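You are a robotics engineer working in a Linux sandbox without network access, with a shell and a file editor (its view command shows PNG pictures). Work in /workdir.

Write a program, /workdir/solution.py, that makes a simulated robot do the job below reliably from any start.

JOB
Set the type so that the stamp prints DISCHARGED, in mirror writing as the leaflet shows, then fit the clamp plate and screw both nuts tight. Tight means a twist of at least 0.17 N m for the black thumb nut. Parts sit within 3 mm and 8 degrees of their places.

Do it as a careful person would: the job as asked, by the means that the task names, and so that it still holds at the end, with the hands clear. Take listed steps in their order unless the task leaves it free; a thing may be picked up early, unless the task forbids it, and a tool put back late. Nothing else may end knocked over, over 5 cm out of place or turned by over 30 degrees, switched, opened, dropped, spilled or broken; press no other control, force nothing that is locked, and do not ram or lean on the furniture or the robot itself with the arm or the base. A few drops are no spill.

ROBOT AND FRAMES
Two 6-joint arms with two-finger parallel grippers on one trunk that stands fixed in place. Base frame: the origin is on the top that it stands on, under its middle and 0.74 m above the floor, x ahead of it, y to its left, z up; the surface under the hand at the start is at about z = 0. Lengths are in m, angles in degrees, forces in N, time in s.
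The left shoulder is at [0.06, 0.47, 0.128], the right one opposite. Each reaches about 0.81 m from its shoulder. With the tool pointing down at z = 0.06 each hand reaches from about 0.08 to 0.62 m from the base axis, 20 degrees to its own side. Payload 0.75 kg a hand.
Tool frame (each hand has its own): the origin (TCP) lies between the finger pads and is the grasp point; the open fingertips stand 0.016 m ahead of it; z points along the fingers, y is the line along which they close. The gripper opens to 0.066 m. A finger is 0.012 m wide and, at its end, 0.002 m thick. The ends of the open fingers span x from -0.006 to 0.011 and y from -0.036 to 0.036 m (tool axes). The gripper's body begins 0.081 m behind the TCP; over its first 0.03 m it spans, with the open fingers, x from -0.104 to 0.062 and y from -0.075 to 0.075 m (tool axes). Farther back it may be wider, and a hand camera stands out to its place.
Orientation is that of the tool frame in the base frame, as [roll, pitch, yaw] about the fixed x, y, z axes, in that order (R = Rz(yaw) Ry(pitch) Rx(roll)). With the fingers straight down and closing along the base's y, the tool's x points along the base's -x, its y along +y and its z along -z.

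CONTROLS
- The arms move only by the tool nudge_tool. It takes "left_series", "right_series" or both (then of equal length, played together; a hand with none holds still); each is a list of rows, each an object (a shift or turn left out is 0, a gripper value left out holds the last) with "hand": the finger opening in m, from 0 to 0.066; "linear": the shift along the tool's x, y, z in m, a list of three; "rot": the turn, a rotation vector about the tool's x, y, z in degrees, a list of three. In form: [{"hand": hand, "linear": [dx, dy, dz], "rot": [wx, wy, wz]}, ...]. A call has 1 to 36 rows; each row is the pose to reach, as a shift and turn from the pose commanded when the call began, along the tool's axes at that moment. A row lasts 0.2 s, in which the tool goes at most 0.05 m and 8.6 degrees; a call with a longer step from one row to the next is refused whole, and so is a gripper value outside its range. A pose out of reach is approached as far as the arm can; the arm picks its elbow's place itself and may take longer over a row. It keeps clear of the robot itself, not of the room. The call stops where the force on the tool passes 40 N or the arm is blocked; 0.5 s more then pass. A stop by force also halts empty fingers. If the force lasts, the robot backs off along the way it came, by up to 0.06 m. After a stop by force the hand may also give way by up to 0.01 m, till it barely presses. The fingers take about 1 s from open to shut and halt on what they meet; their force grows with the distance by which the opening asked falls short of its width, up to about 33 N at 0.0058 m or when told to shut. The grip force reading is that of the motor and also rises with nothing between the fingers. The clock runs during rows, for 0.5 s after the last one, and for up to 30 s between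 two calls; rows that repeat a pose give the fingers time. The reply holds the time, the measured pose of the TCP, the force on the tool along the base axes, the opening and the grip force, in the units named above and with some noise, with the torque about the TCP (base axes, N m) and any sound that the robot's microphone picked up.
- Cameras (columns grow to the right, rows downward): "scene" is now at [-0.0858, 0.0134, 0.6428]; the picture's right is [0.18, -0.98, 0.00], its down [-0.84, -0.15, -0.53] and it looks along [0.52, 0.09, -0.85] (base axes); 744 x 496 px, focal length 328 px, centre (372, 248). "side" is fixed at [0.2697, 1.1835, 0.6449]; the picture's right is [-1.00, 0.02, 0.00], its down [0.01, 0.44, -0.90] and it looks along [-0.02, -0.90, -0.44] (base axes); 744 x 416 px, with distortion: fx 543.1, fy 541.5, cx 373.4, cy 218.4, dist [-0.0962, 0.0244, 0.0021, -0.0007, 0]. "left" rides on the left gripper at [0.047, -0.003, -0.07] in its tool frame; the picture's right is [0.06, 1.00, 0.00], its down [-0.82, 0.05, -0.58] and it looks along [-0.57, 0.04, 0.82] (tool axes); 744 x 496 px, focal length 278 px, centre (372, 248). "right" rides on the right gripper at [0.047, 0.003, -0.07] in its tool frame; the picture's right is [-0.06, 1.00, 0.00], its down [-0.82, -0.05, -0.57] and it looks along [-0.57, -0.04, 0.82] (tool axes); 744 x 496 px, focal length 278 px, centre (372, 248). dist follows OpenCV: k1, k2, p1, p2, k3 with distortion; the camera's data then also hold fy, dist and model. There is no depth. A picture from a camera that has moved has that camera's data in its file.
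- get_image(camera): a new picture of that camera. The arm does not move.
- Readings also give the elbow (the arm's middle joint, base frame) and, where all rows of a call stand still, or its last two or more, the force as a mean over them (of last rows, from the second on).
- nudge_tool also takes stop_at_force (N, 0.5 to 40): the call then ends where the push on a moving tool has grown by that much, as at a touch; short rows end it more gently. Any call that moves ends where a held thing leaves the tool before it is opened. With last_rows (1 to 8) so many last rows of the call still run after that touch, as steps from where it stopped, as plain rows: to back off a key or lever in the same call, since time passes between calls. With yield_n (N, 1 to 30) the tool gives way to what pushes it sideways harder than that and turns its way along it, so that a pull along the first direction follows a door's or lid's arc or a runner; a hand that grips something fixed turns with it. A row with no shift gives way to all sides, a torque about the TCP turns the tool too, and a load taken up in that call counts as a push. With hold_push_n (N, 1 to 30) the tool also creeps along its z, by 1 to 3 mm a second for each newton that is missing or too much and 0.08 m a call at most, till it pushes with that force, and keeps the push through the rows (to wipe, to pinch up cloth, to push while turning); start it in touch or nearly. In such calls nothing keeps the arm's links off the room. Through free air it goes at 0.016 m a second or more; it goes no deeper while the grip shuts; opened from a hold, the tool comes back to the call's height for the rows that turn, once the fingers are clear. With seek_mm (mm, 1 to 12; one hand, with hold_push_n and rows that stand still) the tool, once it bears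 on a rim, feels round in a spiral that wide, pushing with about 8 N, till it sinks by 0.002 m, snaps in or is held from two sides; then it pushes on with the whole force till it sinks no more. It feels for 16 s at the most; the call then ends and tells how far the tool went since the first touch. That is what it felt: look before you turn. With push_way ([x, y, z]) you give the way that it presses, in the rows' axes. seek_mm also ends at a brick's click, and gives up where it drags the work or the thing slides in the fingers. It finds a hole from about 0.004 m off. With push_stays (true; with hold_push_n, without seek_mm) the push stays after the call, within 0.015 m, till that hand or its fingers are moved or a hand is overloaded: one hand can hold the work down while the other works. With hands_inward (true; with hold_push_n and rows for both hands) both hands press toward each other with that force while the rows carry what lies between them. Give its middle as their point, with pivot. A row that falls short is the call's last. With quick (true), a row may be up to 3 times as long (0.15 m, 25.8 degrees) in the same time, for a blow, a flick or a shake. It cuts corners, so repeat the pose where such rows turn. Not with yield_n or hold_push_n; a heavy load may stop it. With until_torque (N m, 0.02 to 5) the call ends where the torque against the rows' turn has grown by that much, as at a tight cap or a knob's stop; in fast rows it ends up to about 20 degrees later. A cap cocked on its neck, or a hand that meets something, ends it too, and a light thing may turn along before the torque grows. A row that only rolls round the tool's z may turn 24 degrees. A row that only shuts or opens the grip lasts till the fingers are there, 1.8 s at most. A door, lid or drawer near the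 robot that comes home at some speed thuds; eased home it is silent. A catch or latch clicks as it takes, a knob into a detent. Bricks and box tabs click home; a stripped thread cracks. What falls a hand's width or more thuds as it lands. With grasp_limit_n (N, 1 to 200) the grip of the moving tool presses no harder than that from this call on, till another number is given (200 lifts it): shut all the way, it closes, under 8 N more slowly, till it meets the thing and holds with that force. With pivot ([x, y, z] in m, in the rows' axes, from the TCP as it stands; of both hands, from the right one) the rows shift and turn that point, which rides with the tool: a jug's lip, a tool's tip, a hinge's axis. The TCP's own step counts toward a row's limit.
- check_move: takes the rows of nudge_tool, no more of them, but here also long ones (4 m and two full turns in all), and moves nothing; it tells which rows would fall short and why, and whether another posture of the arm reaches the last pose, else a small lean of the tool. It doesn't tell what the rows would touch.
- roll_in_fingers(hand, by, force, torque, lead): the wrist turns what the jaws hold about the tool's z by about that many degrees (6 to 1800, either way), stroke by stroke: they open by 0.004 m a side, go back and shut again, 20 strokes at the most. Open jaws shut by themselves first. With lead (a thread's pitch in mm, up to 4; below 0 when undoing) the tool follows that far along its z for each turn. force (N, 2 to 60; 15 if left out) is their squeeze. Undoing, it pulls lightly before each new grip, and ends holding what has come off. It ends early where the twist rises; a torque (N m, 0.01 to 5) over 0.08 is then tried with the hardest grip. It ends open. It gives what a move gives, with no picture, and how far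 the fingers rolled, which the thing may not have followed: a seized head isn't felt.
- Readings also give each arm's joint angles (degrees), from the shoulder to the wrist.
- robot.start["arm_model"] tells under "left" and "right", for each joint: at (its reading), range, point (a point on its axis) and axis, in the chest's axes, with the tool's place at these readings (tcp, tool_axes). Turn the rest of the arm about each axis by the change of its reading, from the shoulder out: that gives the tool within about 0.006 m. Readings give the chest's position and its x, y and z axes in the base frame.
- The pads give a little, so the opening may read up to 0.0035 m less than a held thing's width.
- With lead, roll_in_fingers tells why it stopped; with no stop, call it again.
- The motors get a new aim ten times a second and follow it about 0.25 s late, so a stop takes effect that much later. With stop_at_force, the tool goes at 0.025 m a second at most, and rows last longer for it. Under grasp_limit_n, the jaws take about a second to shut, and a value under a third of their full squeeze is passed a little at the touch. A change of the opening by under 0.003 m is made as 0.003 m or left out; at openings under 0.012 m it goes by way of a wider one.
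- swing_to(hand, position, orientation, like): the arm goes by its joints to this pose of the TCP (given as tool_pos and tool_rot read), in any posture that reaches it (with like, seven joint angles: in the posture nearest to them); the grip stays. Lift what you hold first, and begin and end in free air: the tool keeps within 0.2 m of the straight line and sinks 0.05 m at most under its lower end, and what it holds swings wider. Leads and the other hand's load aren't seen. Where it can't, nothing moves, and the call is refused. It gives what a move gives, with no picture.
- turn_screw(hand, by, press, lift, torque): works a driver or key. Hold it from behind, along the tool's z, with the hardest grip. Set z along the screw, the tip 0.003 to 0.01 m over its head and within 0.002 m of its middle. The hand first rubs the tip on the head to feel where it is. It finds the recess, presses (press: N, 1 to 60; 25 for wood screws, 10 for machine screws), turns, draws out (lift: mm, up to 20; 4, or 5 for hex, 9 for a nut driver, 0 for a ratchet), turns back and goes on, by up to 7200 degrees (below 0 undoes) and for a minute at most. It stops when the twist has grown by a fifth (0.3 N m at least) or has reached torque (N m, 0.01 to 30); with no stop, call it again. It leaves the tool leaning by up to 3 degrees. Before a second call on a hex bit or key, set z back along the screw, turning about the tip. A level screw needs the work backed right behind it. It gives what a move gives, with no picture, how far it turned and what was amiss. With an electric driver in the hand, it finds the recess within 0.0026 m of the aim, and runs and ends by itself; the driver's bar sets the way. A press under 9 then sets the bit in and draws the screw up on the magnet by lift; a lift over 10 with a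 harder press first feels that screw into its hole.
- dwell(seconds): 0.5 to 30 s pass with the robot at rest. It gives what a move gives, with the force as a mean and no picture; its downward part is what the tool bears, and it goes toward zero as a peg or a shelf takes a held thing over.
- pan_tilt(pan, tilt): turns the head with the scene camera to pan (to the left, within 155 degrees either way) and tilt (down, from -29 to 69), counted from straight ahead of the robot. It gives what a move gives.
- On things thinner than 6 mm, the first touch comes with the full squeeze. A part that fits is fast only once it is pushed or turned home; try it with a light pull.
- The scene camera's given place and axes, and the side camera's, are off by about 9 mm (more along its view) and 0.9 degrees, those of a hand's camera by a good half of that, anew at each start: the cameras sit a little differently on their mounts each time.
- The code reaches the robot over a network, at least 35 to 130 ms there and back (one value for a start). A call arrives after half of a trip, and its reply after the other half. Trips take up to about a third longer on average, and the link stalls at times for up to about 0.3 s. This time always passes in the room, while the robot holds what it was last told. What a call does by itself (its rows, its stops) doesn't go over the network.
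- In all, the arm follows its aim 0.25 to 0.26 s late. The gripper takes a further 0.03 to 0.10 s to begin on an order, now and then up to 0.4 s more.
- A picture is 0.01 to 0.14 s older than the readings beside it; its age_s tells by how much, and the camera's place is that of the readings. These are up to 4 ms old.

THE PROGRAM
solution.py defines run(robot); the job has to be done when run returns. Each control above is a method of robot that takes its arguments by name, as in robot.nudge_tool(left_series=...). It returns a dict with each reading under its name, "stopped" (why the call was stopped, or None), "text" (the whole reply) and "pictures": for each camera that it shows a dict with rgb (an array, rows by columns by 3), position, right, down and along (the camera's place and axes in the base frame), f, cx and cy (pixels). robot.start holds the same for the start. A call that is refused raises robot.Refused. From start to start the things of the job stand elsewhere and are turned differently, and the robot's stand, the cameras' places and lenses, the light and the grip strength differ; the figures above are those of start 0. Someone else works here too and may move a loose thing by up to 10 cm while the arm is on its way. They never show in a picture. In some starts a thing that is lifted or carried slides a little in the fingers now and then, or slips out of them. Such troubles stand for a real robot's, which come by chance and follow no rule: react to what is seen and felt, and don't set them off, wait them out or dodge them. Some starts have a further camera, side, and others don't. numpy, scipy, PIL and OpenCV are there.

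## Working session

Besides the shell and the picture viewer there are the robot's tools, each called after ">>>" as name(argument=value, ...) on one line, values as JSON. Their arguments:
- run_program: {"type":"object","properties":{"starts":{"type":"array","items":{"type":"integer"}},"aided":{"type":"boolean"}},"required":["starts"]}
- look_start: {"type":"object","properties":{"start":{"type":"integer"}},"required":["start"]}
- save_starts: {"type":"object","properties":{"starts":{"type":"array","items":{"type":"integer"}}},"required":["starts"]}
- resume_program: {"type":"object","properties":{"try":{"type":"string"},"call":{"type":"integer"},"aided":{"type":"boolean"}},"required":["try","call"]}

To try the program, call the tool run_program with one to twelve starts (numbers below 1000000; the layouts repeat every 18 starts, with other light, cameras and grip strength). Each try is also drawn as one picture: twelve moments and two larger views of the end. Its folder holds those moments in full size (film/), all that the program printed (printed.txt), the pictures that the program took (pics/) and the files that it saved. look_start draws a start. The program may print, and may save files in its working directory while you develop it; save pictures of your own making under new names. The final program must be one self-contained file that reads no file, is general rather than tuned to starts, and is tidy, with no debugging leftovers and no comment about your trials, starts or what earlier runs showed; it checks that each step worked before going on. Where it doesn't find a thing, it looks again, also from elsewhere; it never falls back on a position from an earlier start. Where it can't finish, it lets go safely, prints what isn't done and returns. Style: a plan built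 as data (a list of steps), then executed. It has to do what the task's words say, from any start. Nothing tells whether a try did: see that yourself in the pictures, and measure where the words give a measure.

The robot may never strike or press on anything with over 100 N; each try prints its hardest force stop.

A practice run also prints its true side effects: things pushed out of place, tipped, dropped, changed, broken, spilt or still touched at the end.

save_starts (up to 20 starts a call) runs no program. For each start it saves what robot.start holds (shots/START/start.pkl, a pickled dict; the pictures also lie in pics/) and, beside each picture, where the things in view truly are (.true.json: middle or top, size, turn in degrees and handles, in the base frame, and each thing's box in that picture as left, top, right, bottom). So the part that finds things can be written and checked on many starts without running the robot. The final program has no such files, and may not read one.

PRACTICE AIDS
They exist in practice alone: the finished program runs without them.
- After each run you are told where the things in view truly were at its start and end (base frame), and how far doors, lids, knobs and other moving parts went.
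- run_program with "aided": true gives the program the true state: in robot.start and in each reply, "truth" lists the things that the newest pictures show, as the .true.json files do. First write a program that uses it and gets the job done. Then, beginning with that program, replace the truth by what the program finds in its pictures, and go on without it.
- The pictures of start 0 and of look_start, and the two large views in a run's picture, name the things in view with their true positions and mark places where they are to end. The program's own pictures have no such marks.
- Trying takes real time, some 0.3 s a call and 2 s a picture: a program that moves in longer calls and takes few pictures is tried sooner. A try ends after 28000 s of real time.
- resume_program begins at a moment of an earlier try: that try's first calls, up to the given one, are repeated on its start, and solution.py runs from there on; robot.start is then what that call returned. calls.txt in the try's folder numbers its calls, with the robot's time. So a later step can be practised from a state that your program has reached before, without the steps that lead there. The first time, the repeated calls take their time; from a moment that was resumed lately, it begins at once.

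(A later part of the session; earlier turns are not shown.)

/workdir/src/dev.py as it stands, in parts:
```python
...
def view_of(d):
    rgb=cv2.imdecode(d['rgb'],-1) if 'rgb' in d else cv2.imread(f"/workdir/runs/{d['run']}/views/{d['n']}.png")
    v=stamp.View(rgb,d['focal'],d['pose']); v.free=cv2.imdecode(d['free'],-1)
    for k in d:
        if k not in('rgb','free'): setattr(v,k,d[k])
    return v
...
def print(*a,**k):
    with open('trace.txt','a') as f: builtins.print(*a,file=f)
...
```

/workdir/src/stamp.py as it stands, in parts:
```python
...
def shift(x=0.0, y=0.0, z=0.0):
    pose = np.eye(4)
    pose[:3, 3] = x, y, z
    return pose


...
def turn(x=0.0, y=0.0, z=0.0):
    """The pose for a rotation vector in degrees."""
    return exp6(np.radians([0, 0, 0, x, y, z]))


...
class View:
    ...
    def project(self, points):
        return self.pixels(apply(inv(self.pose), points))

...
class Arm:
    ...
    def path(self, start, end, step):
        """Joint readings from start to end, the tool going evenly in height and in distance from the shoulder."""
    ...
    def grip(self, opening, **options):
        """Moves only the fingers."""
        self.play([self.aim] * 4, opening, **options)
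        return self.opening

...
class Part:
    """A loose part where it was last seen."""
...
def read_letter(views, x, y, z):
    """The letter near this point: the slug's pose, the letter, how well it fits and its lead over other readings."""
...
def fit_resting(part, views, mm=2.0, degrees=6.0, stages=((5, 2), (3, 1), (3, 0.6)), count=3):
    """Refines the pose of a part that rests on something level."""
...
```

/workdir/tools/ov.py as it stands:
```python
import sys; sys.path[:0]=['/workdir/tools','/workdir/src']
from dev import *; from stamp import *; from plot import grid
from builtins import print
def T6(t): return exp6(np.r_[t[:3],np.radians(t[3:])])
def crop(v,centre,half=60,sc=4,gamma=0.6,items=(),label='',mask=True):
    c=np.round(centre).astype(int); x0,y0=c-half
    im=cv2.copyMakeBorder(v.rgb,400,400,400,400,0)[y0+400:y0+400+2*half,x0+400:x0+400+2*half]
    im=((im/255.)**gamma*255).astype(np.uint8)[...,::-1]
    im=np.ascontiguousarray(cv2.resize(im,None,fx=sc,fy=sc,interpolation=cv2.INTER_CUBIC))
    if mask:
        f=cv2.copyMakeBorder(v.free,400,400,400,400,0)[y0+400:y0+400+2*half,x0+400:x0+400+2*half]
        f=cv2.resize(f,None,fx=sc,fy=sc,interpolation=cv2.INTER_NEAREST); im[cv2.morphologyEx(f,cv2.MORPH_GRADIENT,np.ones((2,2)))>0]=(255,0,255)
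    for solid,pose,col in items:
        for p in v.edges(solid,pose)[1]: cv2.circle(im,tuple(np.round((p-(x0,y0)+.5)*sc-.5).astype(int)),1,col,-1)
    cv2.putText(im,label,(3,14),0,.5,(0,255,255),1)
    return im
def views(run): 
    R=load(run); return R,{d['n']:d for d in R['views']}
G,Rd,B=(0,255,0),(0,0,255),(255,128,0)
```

>>> run_program(starts=[0,4,8,9,11,13])

```text
start 0: the program ran to its end; ended at 479 s after 244 calls; force stops 0; side effects: none; picture: runs/021_start0/film.png
truly, at the start (base frame, m): letter d slug middle [0.355, -0.239, 0.025], turned 127.0 degrees; letter i slug middle [0.2, 0.381, 0.006], turned -85.0 degrees; letter s slug middle [0.183, -0.283, 0.025], turned -138.0 degrees; letter c slug middle [0.404, 0.284, 0.025], turned 98.0 degrees; letter h slug middle [0.345, 0.239, 0.025], turned 152.0 degrees; letter a slug middle [0.279, -0.251, 0.025], turned -109.0 degrees; letter r slug middle [0.404, 0.333, 0.025], turned -109.0 degrees; letter g slug middle [0.205, 0.008, 0.025], turned 62.0 degrees; letter e slug middle [0.352, 0.288, 0.025], turned -56.0 degrees; letter d slug middle [0.415, -0.291, 0.025], turned 41.0 degrees; brass clamp plate middle [0.395, 0.025, 0.021], turned -90.0 degrees; black thumb nut middle [0.292, 0.167, 0.016], turned -3.0 degrees; black thumb nut middle [0.247, -0.114, 0.016], turned -168.0 degrees; stamp holder middle [0.285, 0.025, 0.053], turned -90.0 degrees; letter n slug middle [0.33, -0.155, 0.025], turned -90.0 degrees; stamp board middle [0.305, 0.025, 0.032], turned -90.0 degrees
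truly, at the end (base frame, m): letter d slug middle [0.285, -0.036, 0.087], turned -90.0 degrees; letter i slug middle [0.276, 0.294, 0.016], turned 154.0 degrees; letter s slug middle [0.183, -0.283, 0.025], turned -138.0 degrees; letter c slug middle [0.404, 0.284, 0.025], turned 98.0 degrees; letter h slug middle [0.345, 0.239, 0.025], turned 152.0 degrees; letter a slug middle [0.279, -0.251, 0.025], turned -109.0 degrees; letter r slug middle [0.404, 0.333, 0.025], turned -109.0 degrees; letter g slug middle [0.205, 0.008, 0.025], turned 62.0 degrees; letter e slug middle [0.352, 0.288, 0.025], turned -56.0 degrees; letter d slug middle [0.415, -0.291, 0.025], turned 41.0 degrees; brass clamp plate middle [0.395, 0.025, 0.021], turned -90.0 degrees; black thumb nut middle [0.292, 0.167, 0.016], turned -3.0 degrees; black thumb nut middle [0.247, -0.114, 0.016], turned -168.0 degrees; letter t slug middle [0.23, 0.205, 0.025], turned -90.0 degrees; letter n slug middle [0.33, -0.155, 0.025], turned -90.0 degrees
set letter 2, I: the jaws did not close on a slug
set letter 2, I: the jaws did not close on a slug
set letter 2, I: the jaws did not close on a slug
set letter 2, I: the jaws did not close on a slug
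Not done: set letter 2, I; set letter 3, S; set letter 4, C; set letter 5, H; set letter 6, A; set letter 7, R; set letter 8, G; set letter 9, E; set letter 10, D; check the type; fit the clamp plate; start the right nut; tighten the right nut; start the left nut; tighten the left nut; take the hands clear

start 4: the program ran to its end; ended at 1676 s after 932 calls; force stops 0; side effects: none; picture: runs/021_start4/film.png
truly, at the start (base frame, m): letter d slug middle [0.432, -0.203, 0.025], turned -160.0 degrees; letter i slug middle [0.459, 0.329, 0.025], turned 18.0 degrees; letter s slug middle [0.436, -0.29, 0.01], turned -173.0 degrees; letter c slug middle [0.251, 0.403, 0.025], turned 135.0 degrees; letter h slug middle [0.449, 0.209, 0.025], turned 116.0 degrees; letter a slug middle [0.408, -0.148, 0.025], turned -80.0 degrees; letter r slug middle [0.524, 0.349, 0.006], turned -84.0 degrees; letter g slug middle [0.42, -0.074, 0.025], turned 52.0 degrees; letter e slug middle [0.337, 0.347, 0.025], turned 147.0 degrees; letter d slug middle [0.198, -0.288, 0.006], turned 96.0 degrees; brass clamp plate middle [0.445, 0.075, 0.021], turned -90.0 degrees; black thumb nut middle [0.39, -0.003, 0.016], turned -96.0 degrees; black thumb nut middle [0.337, -0.108, 0.016], turned -112.0 degrees; stamp holder middle [0.335, 0.075, 0.053], turned -90.0 degrees; letter t slug middle [0.28, 0.255, 0.025], turned -90.0 degrees; letter n slug middle [0.38, -0.105, 0.025], turned -90.0 degrees
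truly, at the end (base frame, m): letter d slug middle [0.334, 0.015, 0.087], turned -90.0 degrees; letter i slug middle [0.334, 0.028, 0.087], turned -90.0 degrees; letter s slug middle [0.335, 0.042, 0.087], turned -90.0 degrees; letter c slug middle [0.334, 0.055, 0.087], turned -90.0 degrees; letter h slug middle [0.334, 0.069, 0.087], turned 90.0 degrees; letter a slug middle [0.335, 0.082, 0.087], turned -91.0 degrees; letter r slug middle [0.335, 0.096, 0.087], turned -90.0 degrees; letter g slug middle [0.335, 0.109, 0.087], turned -90.0 degrees; letter e slug middle [0.335, 0.122, 0.087], turned -90.0 degrees; letter d slug middle [0.334, 0.136, 0.087], turned -90.0 degrees; brass clamp plate middle [0.334, 0.076, 0.084], turned -90.0 degrees; black thumb nut middle [0.335, 0.173, 0.093], turned 179.0 degrees; black thumb nut middle [0.335, -0.023, 0.093], turned -114.0 degrees; letter t slug middle [0.28, 0.255, 0.025], turned -90.0 degrees; seal press leaflet middle [0.569, -0.809, 0.398], turned -90.0 degrees; stamp holder middle [0.335, 0.075, 0.053], turned -90.0 degrees
set letter 3, S: a slug's letter cannot be read
set letter 3, S: a slug's letter cannot be read
start the right nut: a nut has turned in the fingers

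start 8: the program ran to its end; ended at 1520 s after 804 calls; force stops 0; side effects: none; picture: runs/021_start8/film.png
truly, at the start (base frame, m): letter d slug middle [0.406, -0.253, 0.01], turned 163.0 degrees; letter i slug middle [0.244, 0.325, 0.006], turned -59.0 degrees; letter s slug middle [0.322, -0.278, 0.025], turned -165.0 degrees; letter c slug middle [0.177, 0.296, 0.016], turned -104.0 degrees; letter h slug middle [0.261, 0.125, 0.025], turned -104.0 degrees; letter a slug middle [0.353, -0.293, 0.025], turned 24.0 degrees; letter r slug middle [0.34, 0.229, 0.025], turned 34.0 degrees; letter g slug middle [0.336, -0.16, 0.025], turned -124.0 degrees; letter e slug middle [0.249, 0.201, 0.025], turned -34.0 degrees; letter d slug middle [0.229, -0.272, 0.025], turned -91.0 degrees; brass clamp plate middle [0.345, -0.025, 0.021], turned -90.0 degrees; black thumb nut middle [0.159, 0.09, 0.016], turned -117.0 degrees; black thumb nut middle [0.297, -0.023, 0.016], turned -153.0 degrees; stamp holder middle [0.235, -0.025, 0.053], turned -90.0 degrees; letter t slug middle [0.18, 0.155, 0.025], turned -90.0 degrees; letter n slug middle [0.28, -0.205, 0.025], turned -90.0 degrees
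truly, at the end (base frame, m): letter d slug middle [0.235, 0.036, 0.087], turned -90.0 degrees; letter i slug middle [0.235, -0.072, 0.087], turned -90.0 degrees; letter s slug middle [0.235, -0.059, 0.087], turned 90.0 degrees; letter c slug middle [0.235, -0.045, 0.087], turned -91.0 degrees; letter h slug middle [0.235, -0.032, 0.087], turned 90.0 degrees; letter a slug middle [0.235, -0.018, 0.087], turned -90.0 degrees; letter r slug middle [0.235, -0.005, 0.087], turned -90.0 degrees; letter g slug middle [0.235, 0.009, 0.087], turned -90.0 degrees; letter e slug middle [0.235, 0.022, 0.087], turned -90.0 degrees; letter d slug middle [0.235, -0.086, 0.087], turned -90.0 degrees; brass clamp plate middle [0.235, -0.025, 0.084], turned -90.0 degrees; black thumb nut middle [0.235, 0.073, 0.093], turned 152.0 degrees; black thumb nut middle [0.235, -0.123, 0.093], turned 55.0 degrees; letter n slug middle [0.28, -0.205, 0.025], turned -90.0 degrees; letter t slug middle [0.18, 0.155, 0.025], turned -90.0 degrees
set letter 4, C: the left arm did not get through: stopped in row 36 (left hand): the held thing left the tool; the commanded pose is now the measured one
set letter 4, C: a slug is not where it was

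start 9: the program ran to its end; ended at 1113 s after 573 calls; force stops 0; side effects: none; picture: runs/021_start9/film.png
truly, at the start (base frame, m): letter d slug middle [0.274, -0.197, 0.025], turned -101.0 degrees; letter i slug middle [0.107, 0.289, 0.025], turned 129.0 degrees; letter s slug middle [0.188, -0.242, 0.025], turned -45.0 degrees; letter c slug middle [0.308, 0.354, 0.025], turned 2.0 degrees; letter h slug middle [0.255, 0.111, 0.025], turned -170.0 degrees; letter a slug middle [0.166, -0.199, 0.025], turned 60.0 degrees; letter r slug middle [0.284, 0.306, 0.025], turned 19.0 degrees; letter g slug middle [0.141, -0.06, 0.025], turned -172.0 degrees; letter e slug middle [0.19, 0.273, 0.025], turned 47.0 degrees; letter d slug middle [0.274, -0.237, 0.025], turned 0.0 degrees; brass clamp plate middle [0.295, 0.025, 0.021], turned -90.0 degrees; black thumb nut middle [0.232, 0.242, 0.016], turned 161.0 degrees; black thumb nut middle [0.312, -0.119, 0.016], turned -24.0 degrees; letter n slug middle [0.23, -0.155, 0.025], turned -90.0 degrees; stamp holder middle [0.185, 0.025, 0.053], turned -90.0 degrees; stamp leaflet middle [0.445, 0.025, 0.133], turned -90.0 degrees
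truly, at the end (base frame, m): letter d slug middle [0.185, 0.086, 0.087], turned -91.0 degrees; letter i slug middle [0.185, -0.022, 0.087], turned 89.0 degrees; letter s slug middle [0.185, -0.009, 0.087], turned -89.0 degrees; letter c slug middle [0.185, 0.005, 0.087], turned -90.0 degrees; letter h slug middle [0.185, 0.018, 0.087], turned 90.0 degrees; letter a slug middle [0.185, 0.032, 0.087], turned -90.0 degrees; letter r slug middle [0.185, 0.045, 0.087], turned -90.0 degrees; letter g slug middle [0.185, 0.059, 0.087], turned -90.0 degrees; letter e slug middle [0.185, 0.072, 0.087], turned -91.0 degrees; letter d slug middle [0.185, -0.036, 0.087], turned -90.0 degrees; brass clamp plate middle [0.184, 0.025, 0.084], turned -90.0 degrees; black thumb nut middle [0.185, 0.123, 0.093], turned -29.0 degrees; black thumb nut middle [0.185, -0.073, 0.093], turned -28.0 degrees; letter t slug middle [0.13, 0.205, 0.025], turned -90.0 degrees; letter n slug middle [0.23, -0.155, 0.025], turned -90.0 degrees

start 11: the program ran to its end; ended at 816 s after 450 calls; force stops 0; side effects: none; picture: runs/021_start11/film.png
truly, at the start (base frame, m): letter d slug middle [0.281, -0.38, 0.006], turned -107.0 degrees; letter i slug middle [0.278, 0.262, 0.025], turned -151.0 degrees; letter s slug middle [0.162, -0.269, 0.025], turned 59.0 degrees; letter c slug middle [0.183, 0.221, 0.025], turned -153.0 degrees; letter h slug middle [0.168, 0.153, 0.025], turned -112.0 degrees; letter a slug middle [0.285, -0.297, 0.025], turned 107.0 degrees; letter r slug middle [0.123, 0.295, 0.025], turned -54.0 degrees; letter g slug middle [0.139, -0.138, 0.025], turned 169.0 degrees; letter e slug middle [0.174, 0.322, 0.006], turned 142.0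 degrees; letter d slug middle [0.189, -0.341, 0.025], turned -167.0 degrees; brass clamp plate middle [0.295, -0.025, 0.021], turned -90.0 degrees; black thumb nut middle [0.26, 0.186, 0.016], turned 115.0 degrees; black thumb nut middle [0.11, -0.094, 0.016], turned 174.0 degrees; letter n slug middle [0.23, -0.205, 0.025], turned -90.0 degrees; stamp leaflet middle [0.445, -0.025, 0.133], turned -90.0 degrees; stamp holder middle [0.185, -0.025, 0.053], turned -90.0 degrees
truly, at the end (base frame, m): letter d slug middle [0.281, -0.38, 0.006], turned -107.0 degrees; letter i slug middle [0.185, -0.072, 0.087], turned 90.0 degrees; letter s slug middle [0.185, -0.058, 0.087], turned -90.0 degrees; letter c slug middle [0.185, -0.045, 0.087], turned -90.0 degrees; letter h slug middle [0.185, -0.031, 0.087], turned 90.0 degrees; letter a slug middle [0.185, -0.018, 0.087], turned -90.0 degrees; letter r slug middle [0.185, -0.004, 0.087], turned -90.0 degrees; letter g slug middle [0.185, 0.009, 0.087], turned -90.0 degrees; letter e slug middle [0.174, 0.242, 0.016], turned -34.0 degrees; letter d slug middle [0.185, -0.085, 0.087], turned -90.0 degrees; brass clamp plate middle [0.295, -0.025, 0.021], turned -90.0 degrees; black thumb nut middle [0.26, 0.186, 0.016], turned 115.0 degrees; black thumb nut middle [0.11, -0.094, 0.016], turned 174.0 degrees; letter n slug middle [0.23, -0.205, 0.025], turned -90.0 degrees; letter t slug middle [0.13, 0.155, 0.025], turned -90.0 degrees
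set letter 9, E: the jaws did not close on a slug
set letter 9, E: the jaws did not close on a slug
set letter 9, E: the jaws did not close on a slug
set letter 9, E: the jaws did not close on a slug
Not done: set letter 9, E; set letter 10, D; check the type; fit the clamp plate; start the right nut; tighten the right nut; start the left nut; tighten the left nut; take the hands clear

start 13: the program ran to its end; ended at 469 s after 236 calls; force stops 0; side effects: none; picture: runs/021_start13/film.png
truly, at the start (base frame, m): letter d slug middle [0.301, -0.207, 0.025], turned -147.0 degrees; letter i slug middle [0.23, 0.344, 0.025], turned -74.0 degrees; letter s slug middle [0.264, -0.331, 0.006], turned 131.0 degrees; letter c slug middle [0.273, 0.333, 0.025], turned 29.0 degrees; letter h slug middle [0.258, 0.223, 0.025], turned -70.0 degrees; letter a slug middle [0.326, -0.242, 0.025], turned -106.0 degrees; letter r slug middle [0.367, 0.324, 0.006], turned -150.0 degrees; letter g slug middle [0.11, -0.177, 0.025], turned 170.0 degrees; letter e slug middle [0.127, 0.351, 0.025], turned -178.0 degrees; letter d slug middle [0.156, -0.295, 0.025], turned 96.0 degrees; brass clamp plate middle [0.295, 0.025, 0.021], turned -90.0 degrees; black thumb nut middle [0.111, 0.031, 0.016], turned 101.0 degrees; black thumb nut middle [0.247, -0.051, 0.016], turned 21.0 degrees; stamp leaflet middle [0.445, 0.025, 0.133], turned -90.0 degrees; stamp holder middle [0.185, 0.025, 0.053], turned -90.0 degrees; letter n slug middle [0.23, -0.155, 0.025], turned -90.0 degrees
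truly, at the end (base frame, m): letter d slug middle [0.185, -0.035, 0.087], turned -90.0 degrees; letter i slug middle [0.185, -0.022, 0.087], turned -90.0 degrees; letter s slug middle [0.264, -0.331, 0.006], turned 131.0 degrees; letter c slug middle [0.273, 0.333, 0.025], turned 29.0 degrees; letter h slug middle [0.258, 0.223, 0.025], turned -70.0 degrees; letter a slug middle [0.326, -0.242, 0.025], turned -106.0 degrees; letter r slug middle [0.302, 0.285, 0.016], turned 13.0 degrees; letter g slug middle [0.11, -0.177, 0.025], turned 170.0 degrees; letter e slug middle [0.127, 0.351, 0.025], turned -178.0 degrees; letter d slug middle [0.156, -0.295, 0.025], turned 96.0 degrees; brass clamp plate middle [0.295, 0.025, 0.021], turned -90.0 degrees; black thumb nut middle [0.111, 0.031, 0.016], turned 101.0 degrees; black thumb nut middle [0.247, -0.051, 0.016], turned 21.0 degrees; letter t slug middle [0.13, 0.205, 0.025], turned -90.0 degrees; letter n slug middle [0.23, -0.155, 0.025], turned -90.0 degrees
set letter 3, S: the left arm did not get through: stopped in row 36 (left hand): the held thing left the tool; the commanded pose is now the measured one
set letter 3, S: the jaws did not close on a slug
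set letter 3, S: the jaws did not close on a slug
set letter 3, S: a slug is not where it was
Not done: set letter 3, S; set letter 4, C; set letter 5, H; set letter 6, A; set letter 7, R; set letter 8, G; set letter 9, E; set letter 10, D; check the type; fit the clamp plate; start the right nut; tighten the right nut; start the left nut; tighten the left nut; take the hands clear
```

```bash
cd /workdir; tail -qn1 runs/021_start*/trace.txt | tr '\n' ';'; echo; sed -n '/set letter 2/,$p' runs/021_start0/trace.txt | cut -c1-170 | grep -v "^    <" | grep -v allows | head -48; echo ...; sed -n '/set letter 9/,$p' runs/021_start11/trace.txt | cut -c1-170 | grep -v "^    <" | grep -v allows | head -32
```

```text
cpu 92 rss 444;cpu 100 rss 450;cpu 94 rss 445;cpu 129 rss 447;cpu 109 rss 464;cpu 65 rss 453;
== [84] set letter 2, I t=179
[84] fetch <slug None [-85.8 355.4   5.4] hd-175 ln90 s0.74> []
 [88] take <grip left ax2 op36 <slug None [-85.8 355.4   5.4] hd-175 ln90 s0.74> held [  3.  -15.   11.7 -90.    0.2   0.2]>
  [91] see_resting -> <slug None [-85.4 355.5   5.6] hd-175 ln90 s0.69><view n91 s0.77>
  [93] see_resting -> <slug None [-85.4 355.4   5.8] hd-176 ln90 s0.66><view n93 s0.74>
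  [93] settle -> True [ 0.2  0.7  0.5  0.   0.3 -0.2]
  [94] lower -> -0.8  F[-0.3  0.5  1.4] err[ 1.   0.2 -0.8]
  [94] settle -> True [-1.   0.1  0.8 -0.1  0.  -0.1]
 [97] take -> [  3.8 -13.8  11.2 -90.   -0.2  -0.3] s0.45
 [97] put_down P[-10.  284.   15.5]h0l90
  [101] still_held -> True [  3.6 -13.9  11.3 -90.   -0.1  -0.1] s0.41 w28.8 <view n101 s0.79>
  [103] still_held -> True [  3.6 -13.9  11.3 -90.    0.1   0. ] s0.43 w28.8 <view n103 s0.77>
   [104] lower -> 1.0  F[-1.  -0.2  5.1] err[ 0.6 -0.6  1. ]
  [104] touch -> 0.0
  [107] see_resting -> <slug None [ -9.6 269.5  15.4] hd0 ln90 s0.67><view n107 s0.79>
 [109] take <grip left ax0 op26 <slug None [ -9.6 269.5  15.4] hd0 ln90 s0.67> held [  -2.5   -0.    23.7 -105.4  105.5  -36.2]>
  [113] see_resting -> <slug None [ -9.4 269.8  15.3] hd0 ln90 s0.71><view n113 s0.77>
  [115] see_resting -> <slug None [ -9.3 269.8  15.4] hd0 ln91 s0.70><view n115 s0.68>
  [117] settle -> True [ 0.7 -0.  -0.3 -0.3  0.1 -0. ]
  [118] lower -> -0.6  F[ 0.3 -0.2  5.2] err[ 0.7  0.1 -0.6]
  [118] settle -> True [ 0.4 -0.7  0.4  0.1  0.1  0.1]
!! set letter 2, I: the jaws did not close on a slug
[119] recover 
 [147] survey -> 
== [147] set letter 2, I t=282
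[147] fetch <slug None [ -9.1 269.8  15.4] hd-1 ln90 s0.75> []
 [150] take <grip left ax0 op26 <slug None [ -9.1 269.8  15.4] hd-1 ln90 s0.75> held [  -2.5   -0.    23.7 -105.3  105.6  -36.2]>
  [154] see_resting -> <slug None [ -9.1 269.8  15.3] hd-0 ln90 s0.68><view n154 s0.77>
  [156] see_resting -> <slug None [ -9.  269.9  15.3] hd-0 ln91 s0.67><view n156 s0.68>
  [157] settle -> True [ 0.4  0.3  0.6 -0.3 -0.1  0. ]
  [158] lower -> -0.3  F[-0.1 -1.   1.4] err[ 0.5 -0.2 -0.3]
  [158] settle -> True [ 0.4 -0.5 -0.   0.1 -0.1  0.2]
!! set letter 2, I: the jaws did not close on a slug
[159] recover 
 [187] survey -> 
== [187] set letter 2, I t=358
[187] fetch <slug None [ -9.  269.9  15.4] hd-1 ln90 s0.79> []
 [190] take <grip left ax0 op26 <slug None [ -9.  269.9  15.4] hd-1 ln90 s0.79> held [  -2.5    0.    23.7 -105.7  105.4  -36.2]>
  [194] see_resting -> <slug None [ -8.9 270.   15.3] hd-1 ln90 s0.70><view n194 s0.77>
  [196] see_resting -> <slug None [ -8.8 270.1  15.3] hd-1 ln90 s0.69><view n196 s0.68>
  [197] settle -> True [-0.5  0.1 -0.3 -0.1 -0.1 -0.1]
  [198] lower -> -0.3  F[ 0.2 -0.6  3. ] err[-0.1 -1.3 -0.3]
  [199] settle -> True [ 0.4  0.6 -0.8 -0.2 -0.1  0.1]
!! set letter 2, I: the jaws did not close on a slug
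[200] recover 
 [228] survey -> 
== [228] set letter 2, I t=437
[228] fetch <slug None [ -9.6 269.9  15.3] hd-0 ln90 s0.85> []
...
== [289] set letter 9, E t=500
[289] fetch <slug None [-10.6 346.8   5.5] hd-165 ln90 s0.72> []
 [293] take <grip left ax0 op26 <slug None [-10.6 346.8   5.5] hd-165 ln90 s0.72> held [-16.    0.   11.7 -69.   69.4 -69. ]>
  [296] see_resting -> <slug None [-10.3 346.7   5.6] hd-166 ln90 s0.71><view n296 s0.72>
  [298] see_resting -> <slug None [-10.2 346.8   5.7] hd-166 ln91 s0.64><view n298 s0.68>
  [298] settle -> True [ 0.5 -0.1 -0.5 -0.   0.1  0.4]
  [299] lower -> 0.5  F[ 0.2 -0.2  1.1] err[1.  0.2 0.5]
  [299] settle -> True [-0.1  1.  -0.5 -0.2 -0.  -0.3]
 [302] take -> [-15.8   0.   12.2 -69.7  69.6 -69. ] s0.37
 [302] put_down P[-10.  284.   15.5]h0l90
  [306] still_held -> True [-15.5   0.1  12.2 -69.5  69.5 -69.1] s0.52 w14.8 <view n306 s0.72>
  [308] still_held -> True [-15.5   0.1  12.  -69.2  69.2 -69.3] s0.52 w14.8 <view n308 s0.75>
   [309] lower -> 1.4  F[-0.3  1.   7.6] err[ 0.  -1.1  1.4]
  [309] touch -> 0.4
  [312] see_resting -> <slug None [ -9.3 268.1  15.6] hd-0 ln90 s0.66><view n312 s0.78>
 [315] take <grip left ax0 op26 <slug None [ -9.3 268.1  15.6] hd-0 ln90 s0.66> held [  -2.6    0.    23.7 -105.2  105.2  -36.5]>
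  [318] see_resting -> <slug None [ -9.3 268.   15.5] hd-0 ln91 s0.66><view n318 s0.77>
  [320] see_resting -> <slug None [ -9.2 268.4  15.3] hd-0 ln91 s0.68><view n320 s0.68>
  [322] settle -> True [ 0.6  0.1  0.3  0.  -0.1 -0.2]
  [323] lower -> -0.6  F[ 0.9 -0.6  7.5] err[-0.3 -0.3 -0.6]
  [323] settle -> True [ 0.6  0.3  0.1 -0.2 -0.2 -0.2]
!! set letter 9, E: the jaws did not close on a slug
[324] recover 
 [352] survey -> 
== [352] set letter 9, E t=603
[352] fetch <slug None [ -9.4 268.5  15.6] hd-1 ln90 s0.74> []
 [356] take <grip left ax0 op26 <slug None [ -9.4 268.5  15.6] hd-1 ln90 s0.74> held [  -2.5    0.    23.7 -105.5  105.5  -36.1]>
  [360] see_resting -> <slug None [ -9.3 268.1  15.5] hd0 ln90 s0.67><view n360 s0.77>
  [362] see_resting -> <slug None [ -9.2 268.4  15.3] hd0 ln91 s0.67><view n362 s0.69>
  [363] settle -> True [ 0.8  0.1  1.   0.   0.2 -0. ]
  [364] lower -> -0.7  F[0.7 0.2 3.3] err[-0.4  0.5 -0.7]
  [364] settle -> True [ 0.3  0.4  0.9 -0.  -0.1  0. ]
```

```bash
cd /workdir && export OMP_NUM_THREADS=1; python - <<'EOF'
import sys; sys.path[:0]=['/workdir/tools','/workdir/src']
from ov import *
R,V=views('021_start0')
for l in R['log']:
    if l[0] in (118,119,120,159): print(l[0],l[1],l[2],{k:v for k,v in l[3].items() if k in('left_gripper_width','left_gripper_force','stopped','left_tool_rot','left_wrist_force')})
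ims=[]
P=Part('slug',shift(-9.3,269.8,10)@RESTS[0][1])
for n in (113,115):
    v=view_of(V[n]); ims.append(cv2.resize(((v.rgb/255.)**.7*255).astype(np.uint8)[...,::-1],None,fx=.9,fy=.9))
cv2.imwrite('/tmp/o.png',np.hstack(ims))
print(V[115]['tool'].round(2))
EOF
grep -h "take <" -A7 runs/021_start*/trace.txt | grep -E "take <|take ->|jaws" | grep -A1 "ln9\|ln8" | cut -c1-140 | grep -v "^--"
```

```text
118 nudge_tool {'stop_at_force': 14} {'stopped': None, 'left_tool_rot': [176.1, 52.5, -94.8], 'left_wrist_force': [0.3, -0.2, 5.2], 'left_gripper_width': 0.0258, 'left_gripper_force': 0.1}
119 nudge_tool {} {'stopped': None, 'left_tool_rot': [176.3, 52.7, -94.5], 'left_wrist_force': [0.3, -1.9, 5.8], 'left_gripper_width': 0.0208, 'left_gripper_force': 32.4}
120 nudge_tool {'grasp_limit_n': 200} {'stopped': None, 'left_tool_rot': [176.5, 52.9, -94.2], 'left_wrist_force': [0.6, 0.5, 5.7], 'left_gripper_width': 0.0308, 'left_gripper_force': 0.1}
159 nudge_tool {} {'stopped': None, 'left_tool_rot': [176.1, 52.6, -95.5], 'left_wrist_force': [0.2, -0.1, 4.8], 'left_gripper_width': 0.0208, 'left_gripper_force': 33.0}
[[  0.    -1.    -0.    -8.6 ]
 [ -0.62  -0.     0.79 262.45]
 [ -0.79  -0.    -0.62  47.23]
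 [  0.     0.     0.     1.  ]]
 [88] take <grip left ax2 op36 <slug None [-85.8 355.4   5.4] hd-175 ln90 s0.74> held [  3.  -15.   11.7 -90.    0.2   0.2]>
 [97] take -> [  3.8 -13.8  11.2 -90.   -0.2  -0.3] s0.45
 [109] take <grip left ax0 op26 <slug None [ -9.6 269.5  15.4] hd0 ln90 s0.67> held [  -2.5   -0.    23.7 -105.4  105.5  -36.2]>
!! set letter 2, I: the jaws did not close on a slug
 [150] take <grip left ax0 op26 <slug None [ -9.1 269.8  15.4] hd-1 ln90 s0.75> held [  -2.5   -0.    23.7 -105.3  105.6  -36.2]>
!! set letter 2, I: the jaws did not close on a slug
 [190] take <grip left ax0 op26 <slug None [ -9.  269.9  15.4] hd-1 ln90 s0.79> held [  -2.5    0.    23.7 -105.7  105.4  -36.2]>
!! set letter 2, I: the jaws did not close on a slug
 [231] take <grip left ax0 op26 <slug None [ -9.6 269.9  15.3] hd-0 ln90 s0.85> held [  -2.5    0.    23.7 -105.9  105.5  -36. ]>
!! set letter 2, I: the jaws did not close on a slug
 [293] take <grip left ax0 op26 <slug None [-10.6 346.8   5.5] hd-165 ln90 s0.72> held [-16.    0.   11.7 -69.   69.4 -69. ]>
 [302] take -> [-15.8   0.   12.2 -69.7  69.6 -69. ] s0.37
 [315] take <grip left ax0 op26 <slug None [ -9.3 268.1  15.6] hd-0 ln90 s0.66> held [  -2.6    0.    23.7 -105.2  105.2  -36.5]>
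!! set letter 9, E: the jaws did not close on a slug
 [356] take <grip left ax0 op26 <slug None [ -9.4 268.5  15.6] hd-1 ln90 s0.74> held [  -2.5    0.    23.7 -105.5  105.5  -36.1]>
!! set letter 9, E: the jaws did not close on a slug
 [397] take <grip left ax0 op26 <slug None [ -9.5 268.8  15.6] hd1 ln90 s0.75> held [  -2.5   -0.    23.7 -105.6  105.2  -36.4]>
!! set letter 9, E: the jaws did not close on a slug
 [437] take <grip left ax0 op26 <slug None [-10.3 268.2  15.2] hd1 ln90 s0.82> held [  -2.5    0.    23.7 -105.9  105.5  -36. ]>
!! set letter 9, E: the jaws did not close on a slug
 [111] take <grip left ax0 op26 <slug None [181.8 299.3   5.4] hd92 ln89 s0.69> held [ 16.7  -0.   22.7 -93.2 -93.2  50. ]>
 [123] take -> [ 16.9   0.   23.4 -93.  -93.   50.2] s0.74
 [155] take <grip left ax0 op26 <slug None [ 78.6 228.1  15.6] hd123 ln90 s0.74> held [ 14.4  -0.   19.5 -89.5 -89.8  53.3]>
!! set letter 3, S: the jaws did not close on a slug
 [192] take <grip left ax0 op26 <slug None [ 79.7 227.2  15.5] hd125 ln90 s0.71> held [ 13.4   0.   20.5 -92.4 -93.   50.2]>
!! set letter 3, S: the jaws did not close on a slug
 [230] take <grip left ax0 op26 <slug None [ 79.6 226.8  15.7] hd126 ln90 s0.75> held [ 13.4  -0.   20.5 -92.6 -93.   50.2]>
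 [55] take <grip right ax0 op26 <slug D [  97.4 -278.1   23.9] hd-69 ln0 s1.10> held [ -3.8   0.   32.9 122.2 122.1  10.4]>
 [110] take <grip left ax0 op26 <slug None [189.  273.9   5.5] hd138 ln90 s0.73> held [ 16.8  -0.   22.7 -92.7 -93.3  49.9]>
 [120] take -> [ 17.1   0.1  23.5 -93.1 -93.1  50.2] s0.66
 [137] take <grip right ax0 op26 <slug None [-136.4 -362.5    5.5] hd-48 ln89 s0.81> held [ 22.   -0.   11.7 -69.6 -69.8  68.9]>
 [148] take -> [ 22.4  -0.1  11.5 -70.  -69.9  68.8] s0.67
 [160] take <grip right ax0 op26 <slug None [  -9.5 -269.6   15.5] hd0 ln90 s0.74> held [ 16.7   0.   22.7 -92.9 -92.9  50.2]>
 [171] take -> [ 17.2  -0.1  22.5 -93.  -92.9  50.2] s0.67
 [215] take <grip right ax1 op21 <slug None [ 101.  -364.9   10. ] hd93 ln99 s0.79> held [  20.2   -0.    17.1   -0.6 -114.5    0.3]>
 [226] take -> [  19.3   -0.2   17.4   -0.1 -114.5   -0. ] s0.72
 [79] take <grip left ax0 op26 <slug None [  8.8 349.5   5.6] hd158 ln90 s0.76> held [ 16.8   0.   22.7 -92.5 -92.9  50.3]>
 [89] take -> [ 16.5   0.   22.3 -93.  -93.   50.2] s0.69
 [192] take <grip left ax0 op26 <slug None [-58.2 321.1  15.7] hd-156 ln90 s0.72> held [ 22.   -0.   11.7 -69.3 -69.2  69.4]>
 [203] take -> [ 22.1   0.1  11.8 -69.6 -69.7  69. ] s0.57
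 [235] take <grip left ax0 op26 <slug None [-17.7 290.8  15.7] hd36 ln90 s0.80> held [ 16.8   0.   22.7 -93.  -92.8  50.3]>
 [268] take <grip left ax0 op26 <slug None [-15.6 260.3  15.5] hd38 ln90 s0.72> held [ 16.8   0.   22.6 -92.5 -92.8  50.4]>
 [277] take -> [ 17.7  -0.1  22.5 -92.5 -92.5  50.6] s0.64
 [504] take <grip right ax1 op17 <slug None [ 171.1 -229.4   10. ] hd-104 ln99 s0.76> held [-15.   -0.    2.9 104.8   0.4 146. ]>
 [513] take -> [-14.1  -0.1   2.7 104.5   0.1 146.4] s0.47
 [525] take <grip right ax1 op21 <slug None [ 127.3 -239.3   20.1] hd-60 ln99 s0.75> held [-10.   -0.   22.7 165.2   0.   71.4]>
 [537] take -> [-11.6  -0.   23.  164.8   0.   72.2] s0.60
```

View /tmp/o.png

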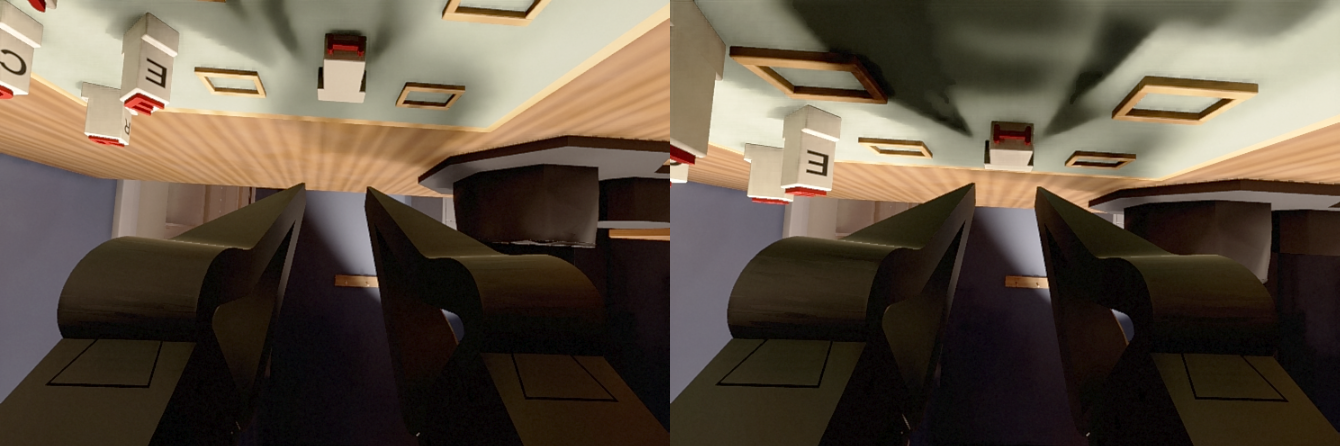

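```bash
cd /workdir && f(){ grep -v "^    <" runs/$1/trace.txt | grep -v allows | grep -B$3 "^!! $2" | cut -c1-150; }; f 021_start4 "set letter 3" 9; echo; f 021_start4 "start the right" 12; echo; f 021_start8 "set letter 4" 7;  echo; f 021_start13 "set letter 3, S: the left" 5; grep -h "^    <" runs/021_start4/trace.txt | grep None | grep slug
```

```text
  [165] settle -> True [-0.5 -0.5 -0.4 -0.1 -0.5  0.2]
  [166] lower -> -0.4  F[-0.1  0.8  1.3] err[ 0.3 -1.6 -0.4]
  [168] settle -> True [-0.8  0.8 -0.5 -0.3  0.2 -0. ]
 [171] take -> [ 17.2  -0.1  22.5 -93.  -92.9  50.2] s0.67
 [171] put_down P[ -10. -270.   10.]h30l0
  [174] still_held -> True [ 17.3  -0.1  22.7 -93.  -93.   50.2] s0.56 w14.9 <view n174 s0.74>
  [176] still_held -> True [ 17.2  -0.   22.8 -93.1 -93.   50.1] s0.56 w14.9 <view n176 s0.63>
   [177] lower -> 1.4  F[-1.6  0.7  7.2] err[-0.5  0.2  1.4]
  [177] touch -> 0.4
!! set letter 3, S: a slug's letter cannot be read
--
  [222] settle -> True [-0.4 -0.   0.9 -0.3  0.2 -0.1]
  [223] lower -> 0.2  F[-0.7 -0.5  1.9] err[ 0.6 -0.2  0.2]
  [223] settle -> True [-0.1  0.5 -0.3  0.1  0.  -0. ]
 [226] take -> [  19.3   -0.2   17.4   -0.1 -114.5   -0. ] s0.72
 [226] put_down P[  95. -300.   10.]h90l0
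  [230] still_held -> True [  19.3   -0.2   17.4   -0.  -114.5   -0.1] s0.56 w9.8 <view n230 s0.69>
  [232] still_held -> True [  19.3   -0.2   17.4   -0.  -114.6   -0.1] s0.58 w9.8 <view n232 s0.58>
   [233] lower -> 1.9  F[-2.9 -2.   3.1] err[2.4 0.6 1.9]
  [233] touch -> 0.9
!! set letter 3, S: a slug's letter cannot be read

 [669] still_held -> True [  0.8   0.   17.5  -0.1 179.7   0. ] s0.28 w22.8 <view n669 s0.76>
 [669] see_holder -> [-0.2  0.2  0.  -0.  -0.   0.1]
 [677] settle -> False [ 0.7 -0.2  0.2  0.   0.1  0. ]
  [678] lower -> 0.1  F[0.8 3.1 6.5] err[0.1 0.1 0.1]
 [678] touch -> -0.9
 [681] still_held -> True [  1.    0.   17.5  -0.1 179.5   0. ] s0.30 w22.8 <view n681 s0.79>
 [681] see_holder -> [-0.1  0.1  0.  -0.  -0.   0.1]
 [684] settle -> True [ 0.4  0.1  1.   0.2 -0.5 -0.1]
  [685] lower -> 0.1  F[1.7 1.4 5.9] err[-0.1 -0.1  0.1]
 [685] touch -> -0.9
 [688] still_held -> False [  1.    0.   17.5  -0.1 179.5   0. ] s0.30 w22.8 <view n688 s0.79>
 [694] study_held -> [ -0.6   0.2  16.3  -0.1 156.4   0.1] s0.43 w22.8 
!! start the right nut: a nut has turned in the fingers

  [196] see_resting -> <slug None [-58.  320.7  15.9] hd-155 ln90 s0.72><view n196 s0.80>
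  [198] see_resting -> <slug None [-57.9 320.6  16.2] hd-156 ln89 s0.73><view n198 s0.81>
  [198] settle -> True [ 0.4  0.4 -1.4  0.1  0.7 -0.8]
  [199] lower -> 0.8  F[-0.4 -0.7  1.2] err[ 0.7 -1.5  0.8]
  [200] settle -> True [ 0.2  0.1  0.1 -0.  -0.2  0.1]
 [203] take -> [ 22.1   0.1  11.8 -69.6 -69.7  69. ] s0.57
 [203] put_down P[-10.  314.   15.5]h0l90
!! set letter 4, C: the left arm did not get through: stopped in row 36 (left hand): the held thing left the tool; the commanded pose is now the measu
[204] recover 
 [232] survey -> 
== [232] set letter 4, C t=407
[232] fetch <slug None [-17.7 290.8  15.7] hd36 ln90 s0.80> []
 [235] take <grip left ax0 op26 <slug None [-17.7 290.8  15.7] hd36 ln90 s0.80> held [ 16.8   0.   22.7 -93.  -92.8  50.3]>
!! set letter 4, C: a slug is not where it was

  [118] settle -> True [-0.6  0.6  1.6 -0.4  0.6  0.1]
  [119] lower -> 0.4  F[0.  0.2 1.3] err[ 2.  -0.6  0.4]
  [120] settle -> True [-0.9 -0.6 -0.8 -0.1 -0.2 -0.1]
 [123] take -> [ 16.9   0.   23.4 -93.  -93.   50.2] s0.74
 [123] put_down P[125. 255.  10.]h-60l0
!! set letter 3, S: the left arm did not get through: stopped in row 36 (left hand): the held thing left the tool; the commanded pose is now the measu
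    <slug None [-136.4 -362.5    5.5] hd-48 ln89 s0.81>
    <slug None [ 100.8 -364.7   10.1] hd96 ln99 s0.75>
    <slug None [189.  273.9   5.5] hd138 ln90 s0.73>
    <slug None [ 101.  -364.9   10. ] hd93 ln99 s0.79>
```

```bash
cd /workdir && export OMP_NUM_THREADS=1; python - <<'EOF'
import sys; sys.path[:0]=['/workdir/tools','/workdir/src']
from ov import *
R,V=views('021_start4'); ims=[]
for ns,xy in (([n for n in V if 178<n<187],(-10,-270)),([n for n in V if 234<n<243],(95,-300))):
    vs=[view_of(V[n]) for n in ns]
    r=read_letter(vs,*xy,39); print(ns,r[1:],r[0][:3,3]); s=fit_resting(Part('slug',r[0]),vs,0.7,3,((3,1),(3,.6))); print(s.score)
    for v in vs:
        print('  ',v.n,read_letter([v],*xy,39)[1:])
        ims.append(crop(v,v.project(np.array([*xy,30.])),55,2,0.7,[],f'{v.n}'))
R,V=views('021_start8')
for n in [n for n in V if 233<n<241]:
    v=view_of(V[n]); ims.append(crop(v,v.project(np.array([-17.7,290.8,15])),55,2,0.7,[(SLUG,shift(-17.7,290.8,10)@turn(z=36)@RESTS[0][1],G)],f'{v.n}'))
R,V=views('021_start4')
for n in (669,681,688):
    v=view_of(V[n]); v.pose=v.mount; ims.append(crop(v,v.project(v.grip[2][:3,3]*(1,1,.6)),55,2,0.5,[(NUT,v.grip[2],G)],f'{v.n}',False))
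while len(ims)%5: ims.append(ims[0]*0)
cv2.imwrite('/tmp/o.png',np.vstack([np.hstack(ims[i:i+5]) for i in range(0,len(ims),5)]))
EOF
```

```text
[180, 183, 185] ('D', np.float32(0.7238818), np.float32(0.0020799637)) [ -10.5 -270.5   10. ]
0.595239058246259
   180 ('D', np.float32(0.71656555), np.float32(0.0010728836))
   183 ('D', np.float32(0.9678698), np.float32(0.11615348))
   185 ('D', np.float32(0.9691814), np.float32(0.12469089))
[236, 238, 240] ('E', np.float32(0.70149934), np.float32(0.027495503)) [  99.  -298.5   10. ]
0.5178898224276279
   236 ('E', np.float32(0.7041196), np.float32(0.042868376))
   238 ('S', np.float32(0.8029041), np.float32(0.046589196))
   240 ('S', np.float32(0.73195714), np.float32(0.041927874))
```

View /tmp/o.png

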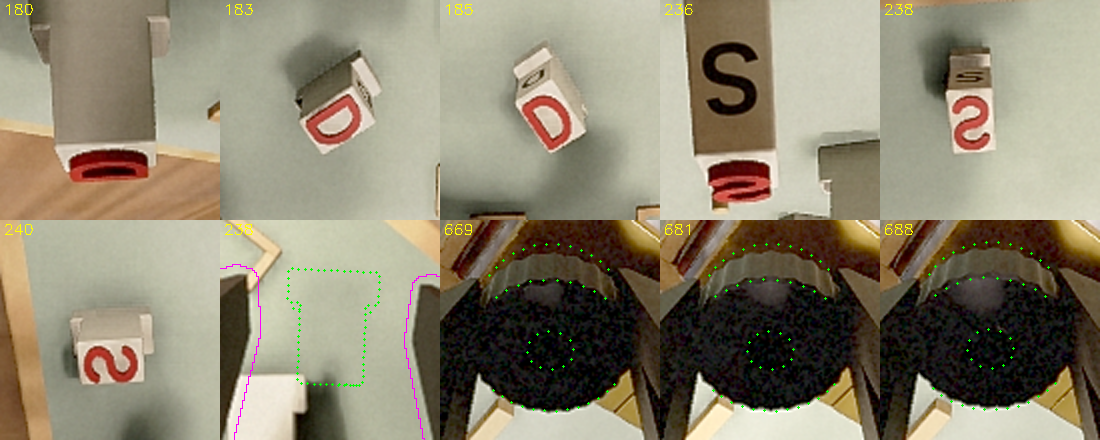

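```bash
cd /workdir && for r in 019_start1 019_start3 021_start4 021_start8 021_start9; do echo $r; sed -n '/start the right nut/,$p' runs/$r/trace.txt | grep -E "lower|take ->|still_held|touch|seated|stopped in|study" | sed -E 's/\[[0-9]+\] //; s/<view.*//; s/stopped in row ([0-9]+).*j7/row\1 j7/; s/ +/ /g; s/F\[[^ ]* ?[^ ]+ [^ ]+ ([^ ]+)\]/F\1/' | awk '{ if ($1=="take"||$1=="still_held") {gsub(/[\[\]]/,""); n=split($0,a," "); if ($1=="take") printf "\n TAKE x%s z%s %s",a[3],a[5],a[9]; else printf " H(%s,%s,%s)",a[4],a[6],a[10]} else if ($1=="lower") printf " L%s",$3; else if ($1=="touch") printf " T%s",$3; else if ($1=="twist") printf " %s/j%s",$4,$6; else printf " %s",$0 }'; echo; done; grep -h "seated" runs/021*/trace.txt runs/019*/trace.txt | awk '{print $3,$4}' | sort | uniq -c | awk '{printf "%s%s:%s ",substr($2,1,1),$3,$1}'; echo; grep -c "see_holder" runs/021*/trace.txt | tr '\n' ' '; grep -c study_held runs/021*/trace.txt| tr '\n' ' '; grep -h " read " runs/021*/trace.txt | awk '{printf "%s%s ",$2,$3}'
```

```text
019_start1
 L0.9
 TAKE x0.9 z19.6 s0.46 H(0.8,19.6,s0.33) H(0.8,19.6,s0.33) L2.0 T1.0 H(0.7,19.6,s0.33) L-1.1 L0.3 L1.8 T-2.2 row29/j84.8 row16/j-6.6 row4/j-7.6  seated True s0.55 [-0.1 0.4 0.1 0. 0. 0. ] L0.8
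 TAKE x-0.6 z19. s0.40 H(-0.4,19.1,s0.34) H(-0.5,19.1,s0.34) L-0.1 L0.1 T-2.4
019_start3
 L1.2
 TAKE x0.1 z18.9 s0.38 H(0.2,18.9,s0.38) H(0.2,18.8,s0.37) L-0.5 L1.0 L2.4 T-1.6 row30/j90.5 row26/j12.7 row4/j-6.3  seated True s0.53 [-0.1 0.3 0.1 0. -0. -0. ] L-0.7
 TAKE x0.7 z18. s0.24 H(0.8,18.1,s0.36) H(0.7,18.1,s0.41) L1.4 L0.6 T-1.9
021_start4
 L-1.9
 TAKE x0.6 z17.6 s0.33 H(0.7,17.5,s0.29) H(0.8,17.5,s0.28) L0.1 T-0.9 H(1.,17.5,s0.30) L0.1 T-0.9 H(1.,17.5,s0.30)  study_held -> [ -0.6 0.2 16.3 -0.1 156.4 0.1] s0.43 w22.8  L0.0
 TAKE x-0.9 z18.6 s0.28 H(-0.9,18.7,s0.28) H(-0.9,18.7,s0.27) L0.1 L1.4 L1.4 T-2.6 row30/j92.0 row10/j-18.4 row3/j-7.6  seated True s0.52 [-0.1 0.3 0.2 -0. -0. -0. ] L-0.9
 TAKE x-0.1 z16.7 s0.30 H(-0.1,16.8,s0.25) H(-0.1,16.8,s0.25)  study_held -> [ -1.4 0. 15. -175.7 -0.1 -37.5] s0.43 w23.0  H(-1.4,15.,s0.34) H(-1.4,15.,s0.32) L6.3 T5.3 L1.9
 TAKE x0.6 z19.8 s0.34 H(0.7,19.9,s0.29) H(0.6,19.9,s0.28) L0.6 L0.4 L1.9 T-2.1 row31/j-95.4 row12/j13.4 row4/j8.9  seated True s0.58 [-0.2 -0.3 0. 0. -0.2 0. ]
021_start8
 L-0.1
 TAKE x-3. z21.2 s0.48 H(-2.9,21.3,s0.33) H(-2.9,21.3,s0.32) L-0.1 L1.4 L1.7 T-2.3 row32/j104.0 row18/j7.9  seated True s0.52 [ 0.5 0.8 0.4 -0. -0. -0. ] L1.8
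 TAKE x-0.3 z18.5 s0.36 H(-0.3,18.6,s0.28) H(-0.5,18.6,s0.26) L-1.1 L0.3 L1.8 T-2.2 row34/j-114.6 row21/j-2.9 row11/j-0.2  seated True s0.67 [ 0.5 -0.6 0.4 -0. -0. -0. ]
021_start9
 L0.5
 TAKE x-0.1 z18.6 s0.33 H(-0.1,18.6,s0.29) H(-0.1,18.7,s0.30) L0.3 L0.1 T-2.4 row31/j95.4 row19/j1.1 row8/j-2.5  seated True s0.48 [-0.1 0.2 0.2 -0.1 0. -0. ] L1.6
 TAKE x-1.1 z18.3 s0.39 H(-1.3,18.3,s0.45) H(-1.2,18.3,s0.37) L0.3 L0.1 T-2.4 row30/j-92.5 row16/j7.2 row4/j6.5  seated True s0.70 [ 0.6 -0.2 0.3 -0.1 -0. -0. ]
Ts0.48:2 Ts0.52:2 Ts0.53:2 Ts0.54:1 Ts0.55:3 Ts0.56:2 Ts0.57:1 Ts0.58:5 Ts0.59:2 Ts0.60:3 Ts0.61:4 Ts0.62:4 Ts0.63:6 Ts0.64:5 Ts0.65:9 Ts0.66:4 Ts0.67:8 Ts0.68:6 Ts0.69:7 Ts0.70:4 Ts0.71:1 Ts0.72:1 Ts0.73:3 Ts0.74:1 Ts0.77:1 
runs/021_start0/trace.txt:1 runs/021_start11/trace.txt:9 runs/021_start13/trace.txt:2 runs/021_start4/trace.txt:18 runs/021_start8/trace.txt:17 runs/021_start9/trace.txt:17 runs/021_start0/trace.txt:0 runs/021_start11/trace.txt:0 runs/021_start13/trace.txt:0 runs/021_start4/trace.txt:4 runs/021_start8/trace.txt:3 runs/021_start9/trace.txt:0 Dm0.95 Im0.84 Sm0.92 Cm0.79 Hm0.93 Am0.68 Rm0.90 Gm0.79 Em0.89 Dm0.92 Am0.72 Dm0.95 Im0.82 Sm0.92 Cm0.78 Hm0.93 Am0.70 Rm0.89 Gm0.73 Em0.84 Dm0.92 Dm0.96 Im0.87 Sm0.83 Cm0.68 Hm0.89 Am0.71 Rm0.91 Gm0.80 Em0.88 Dm0.95 Cm0.72 
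```

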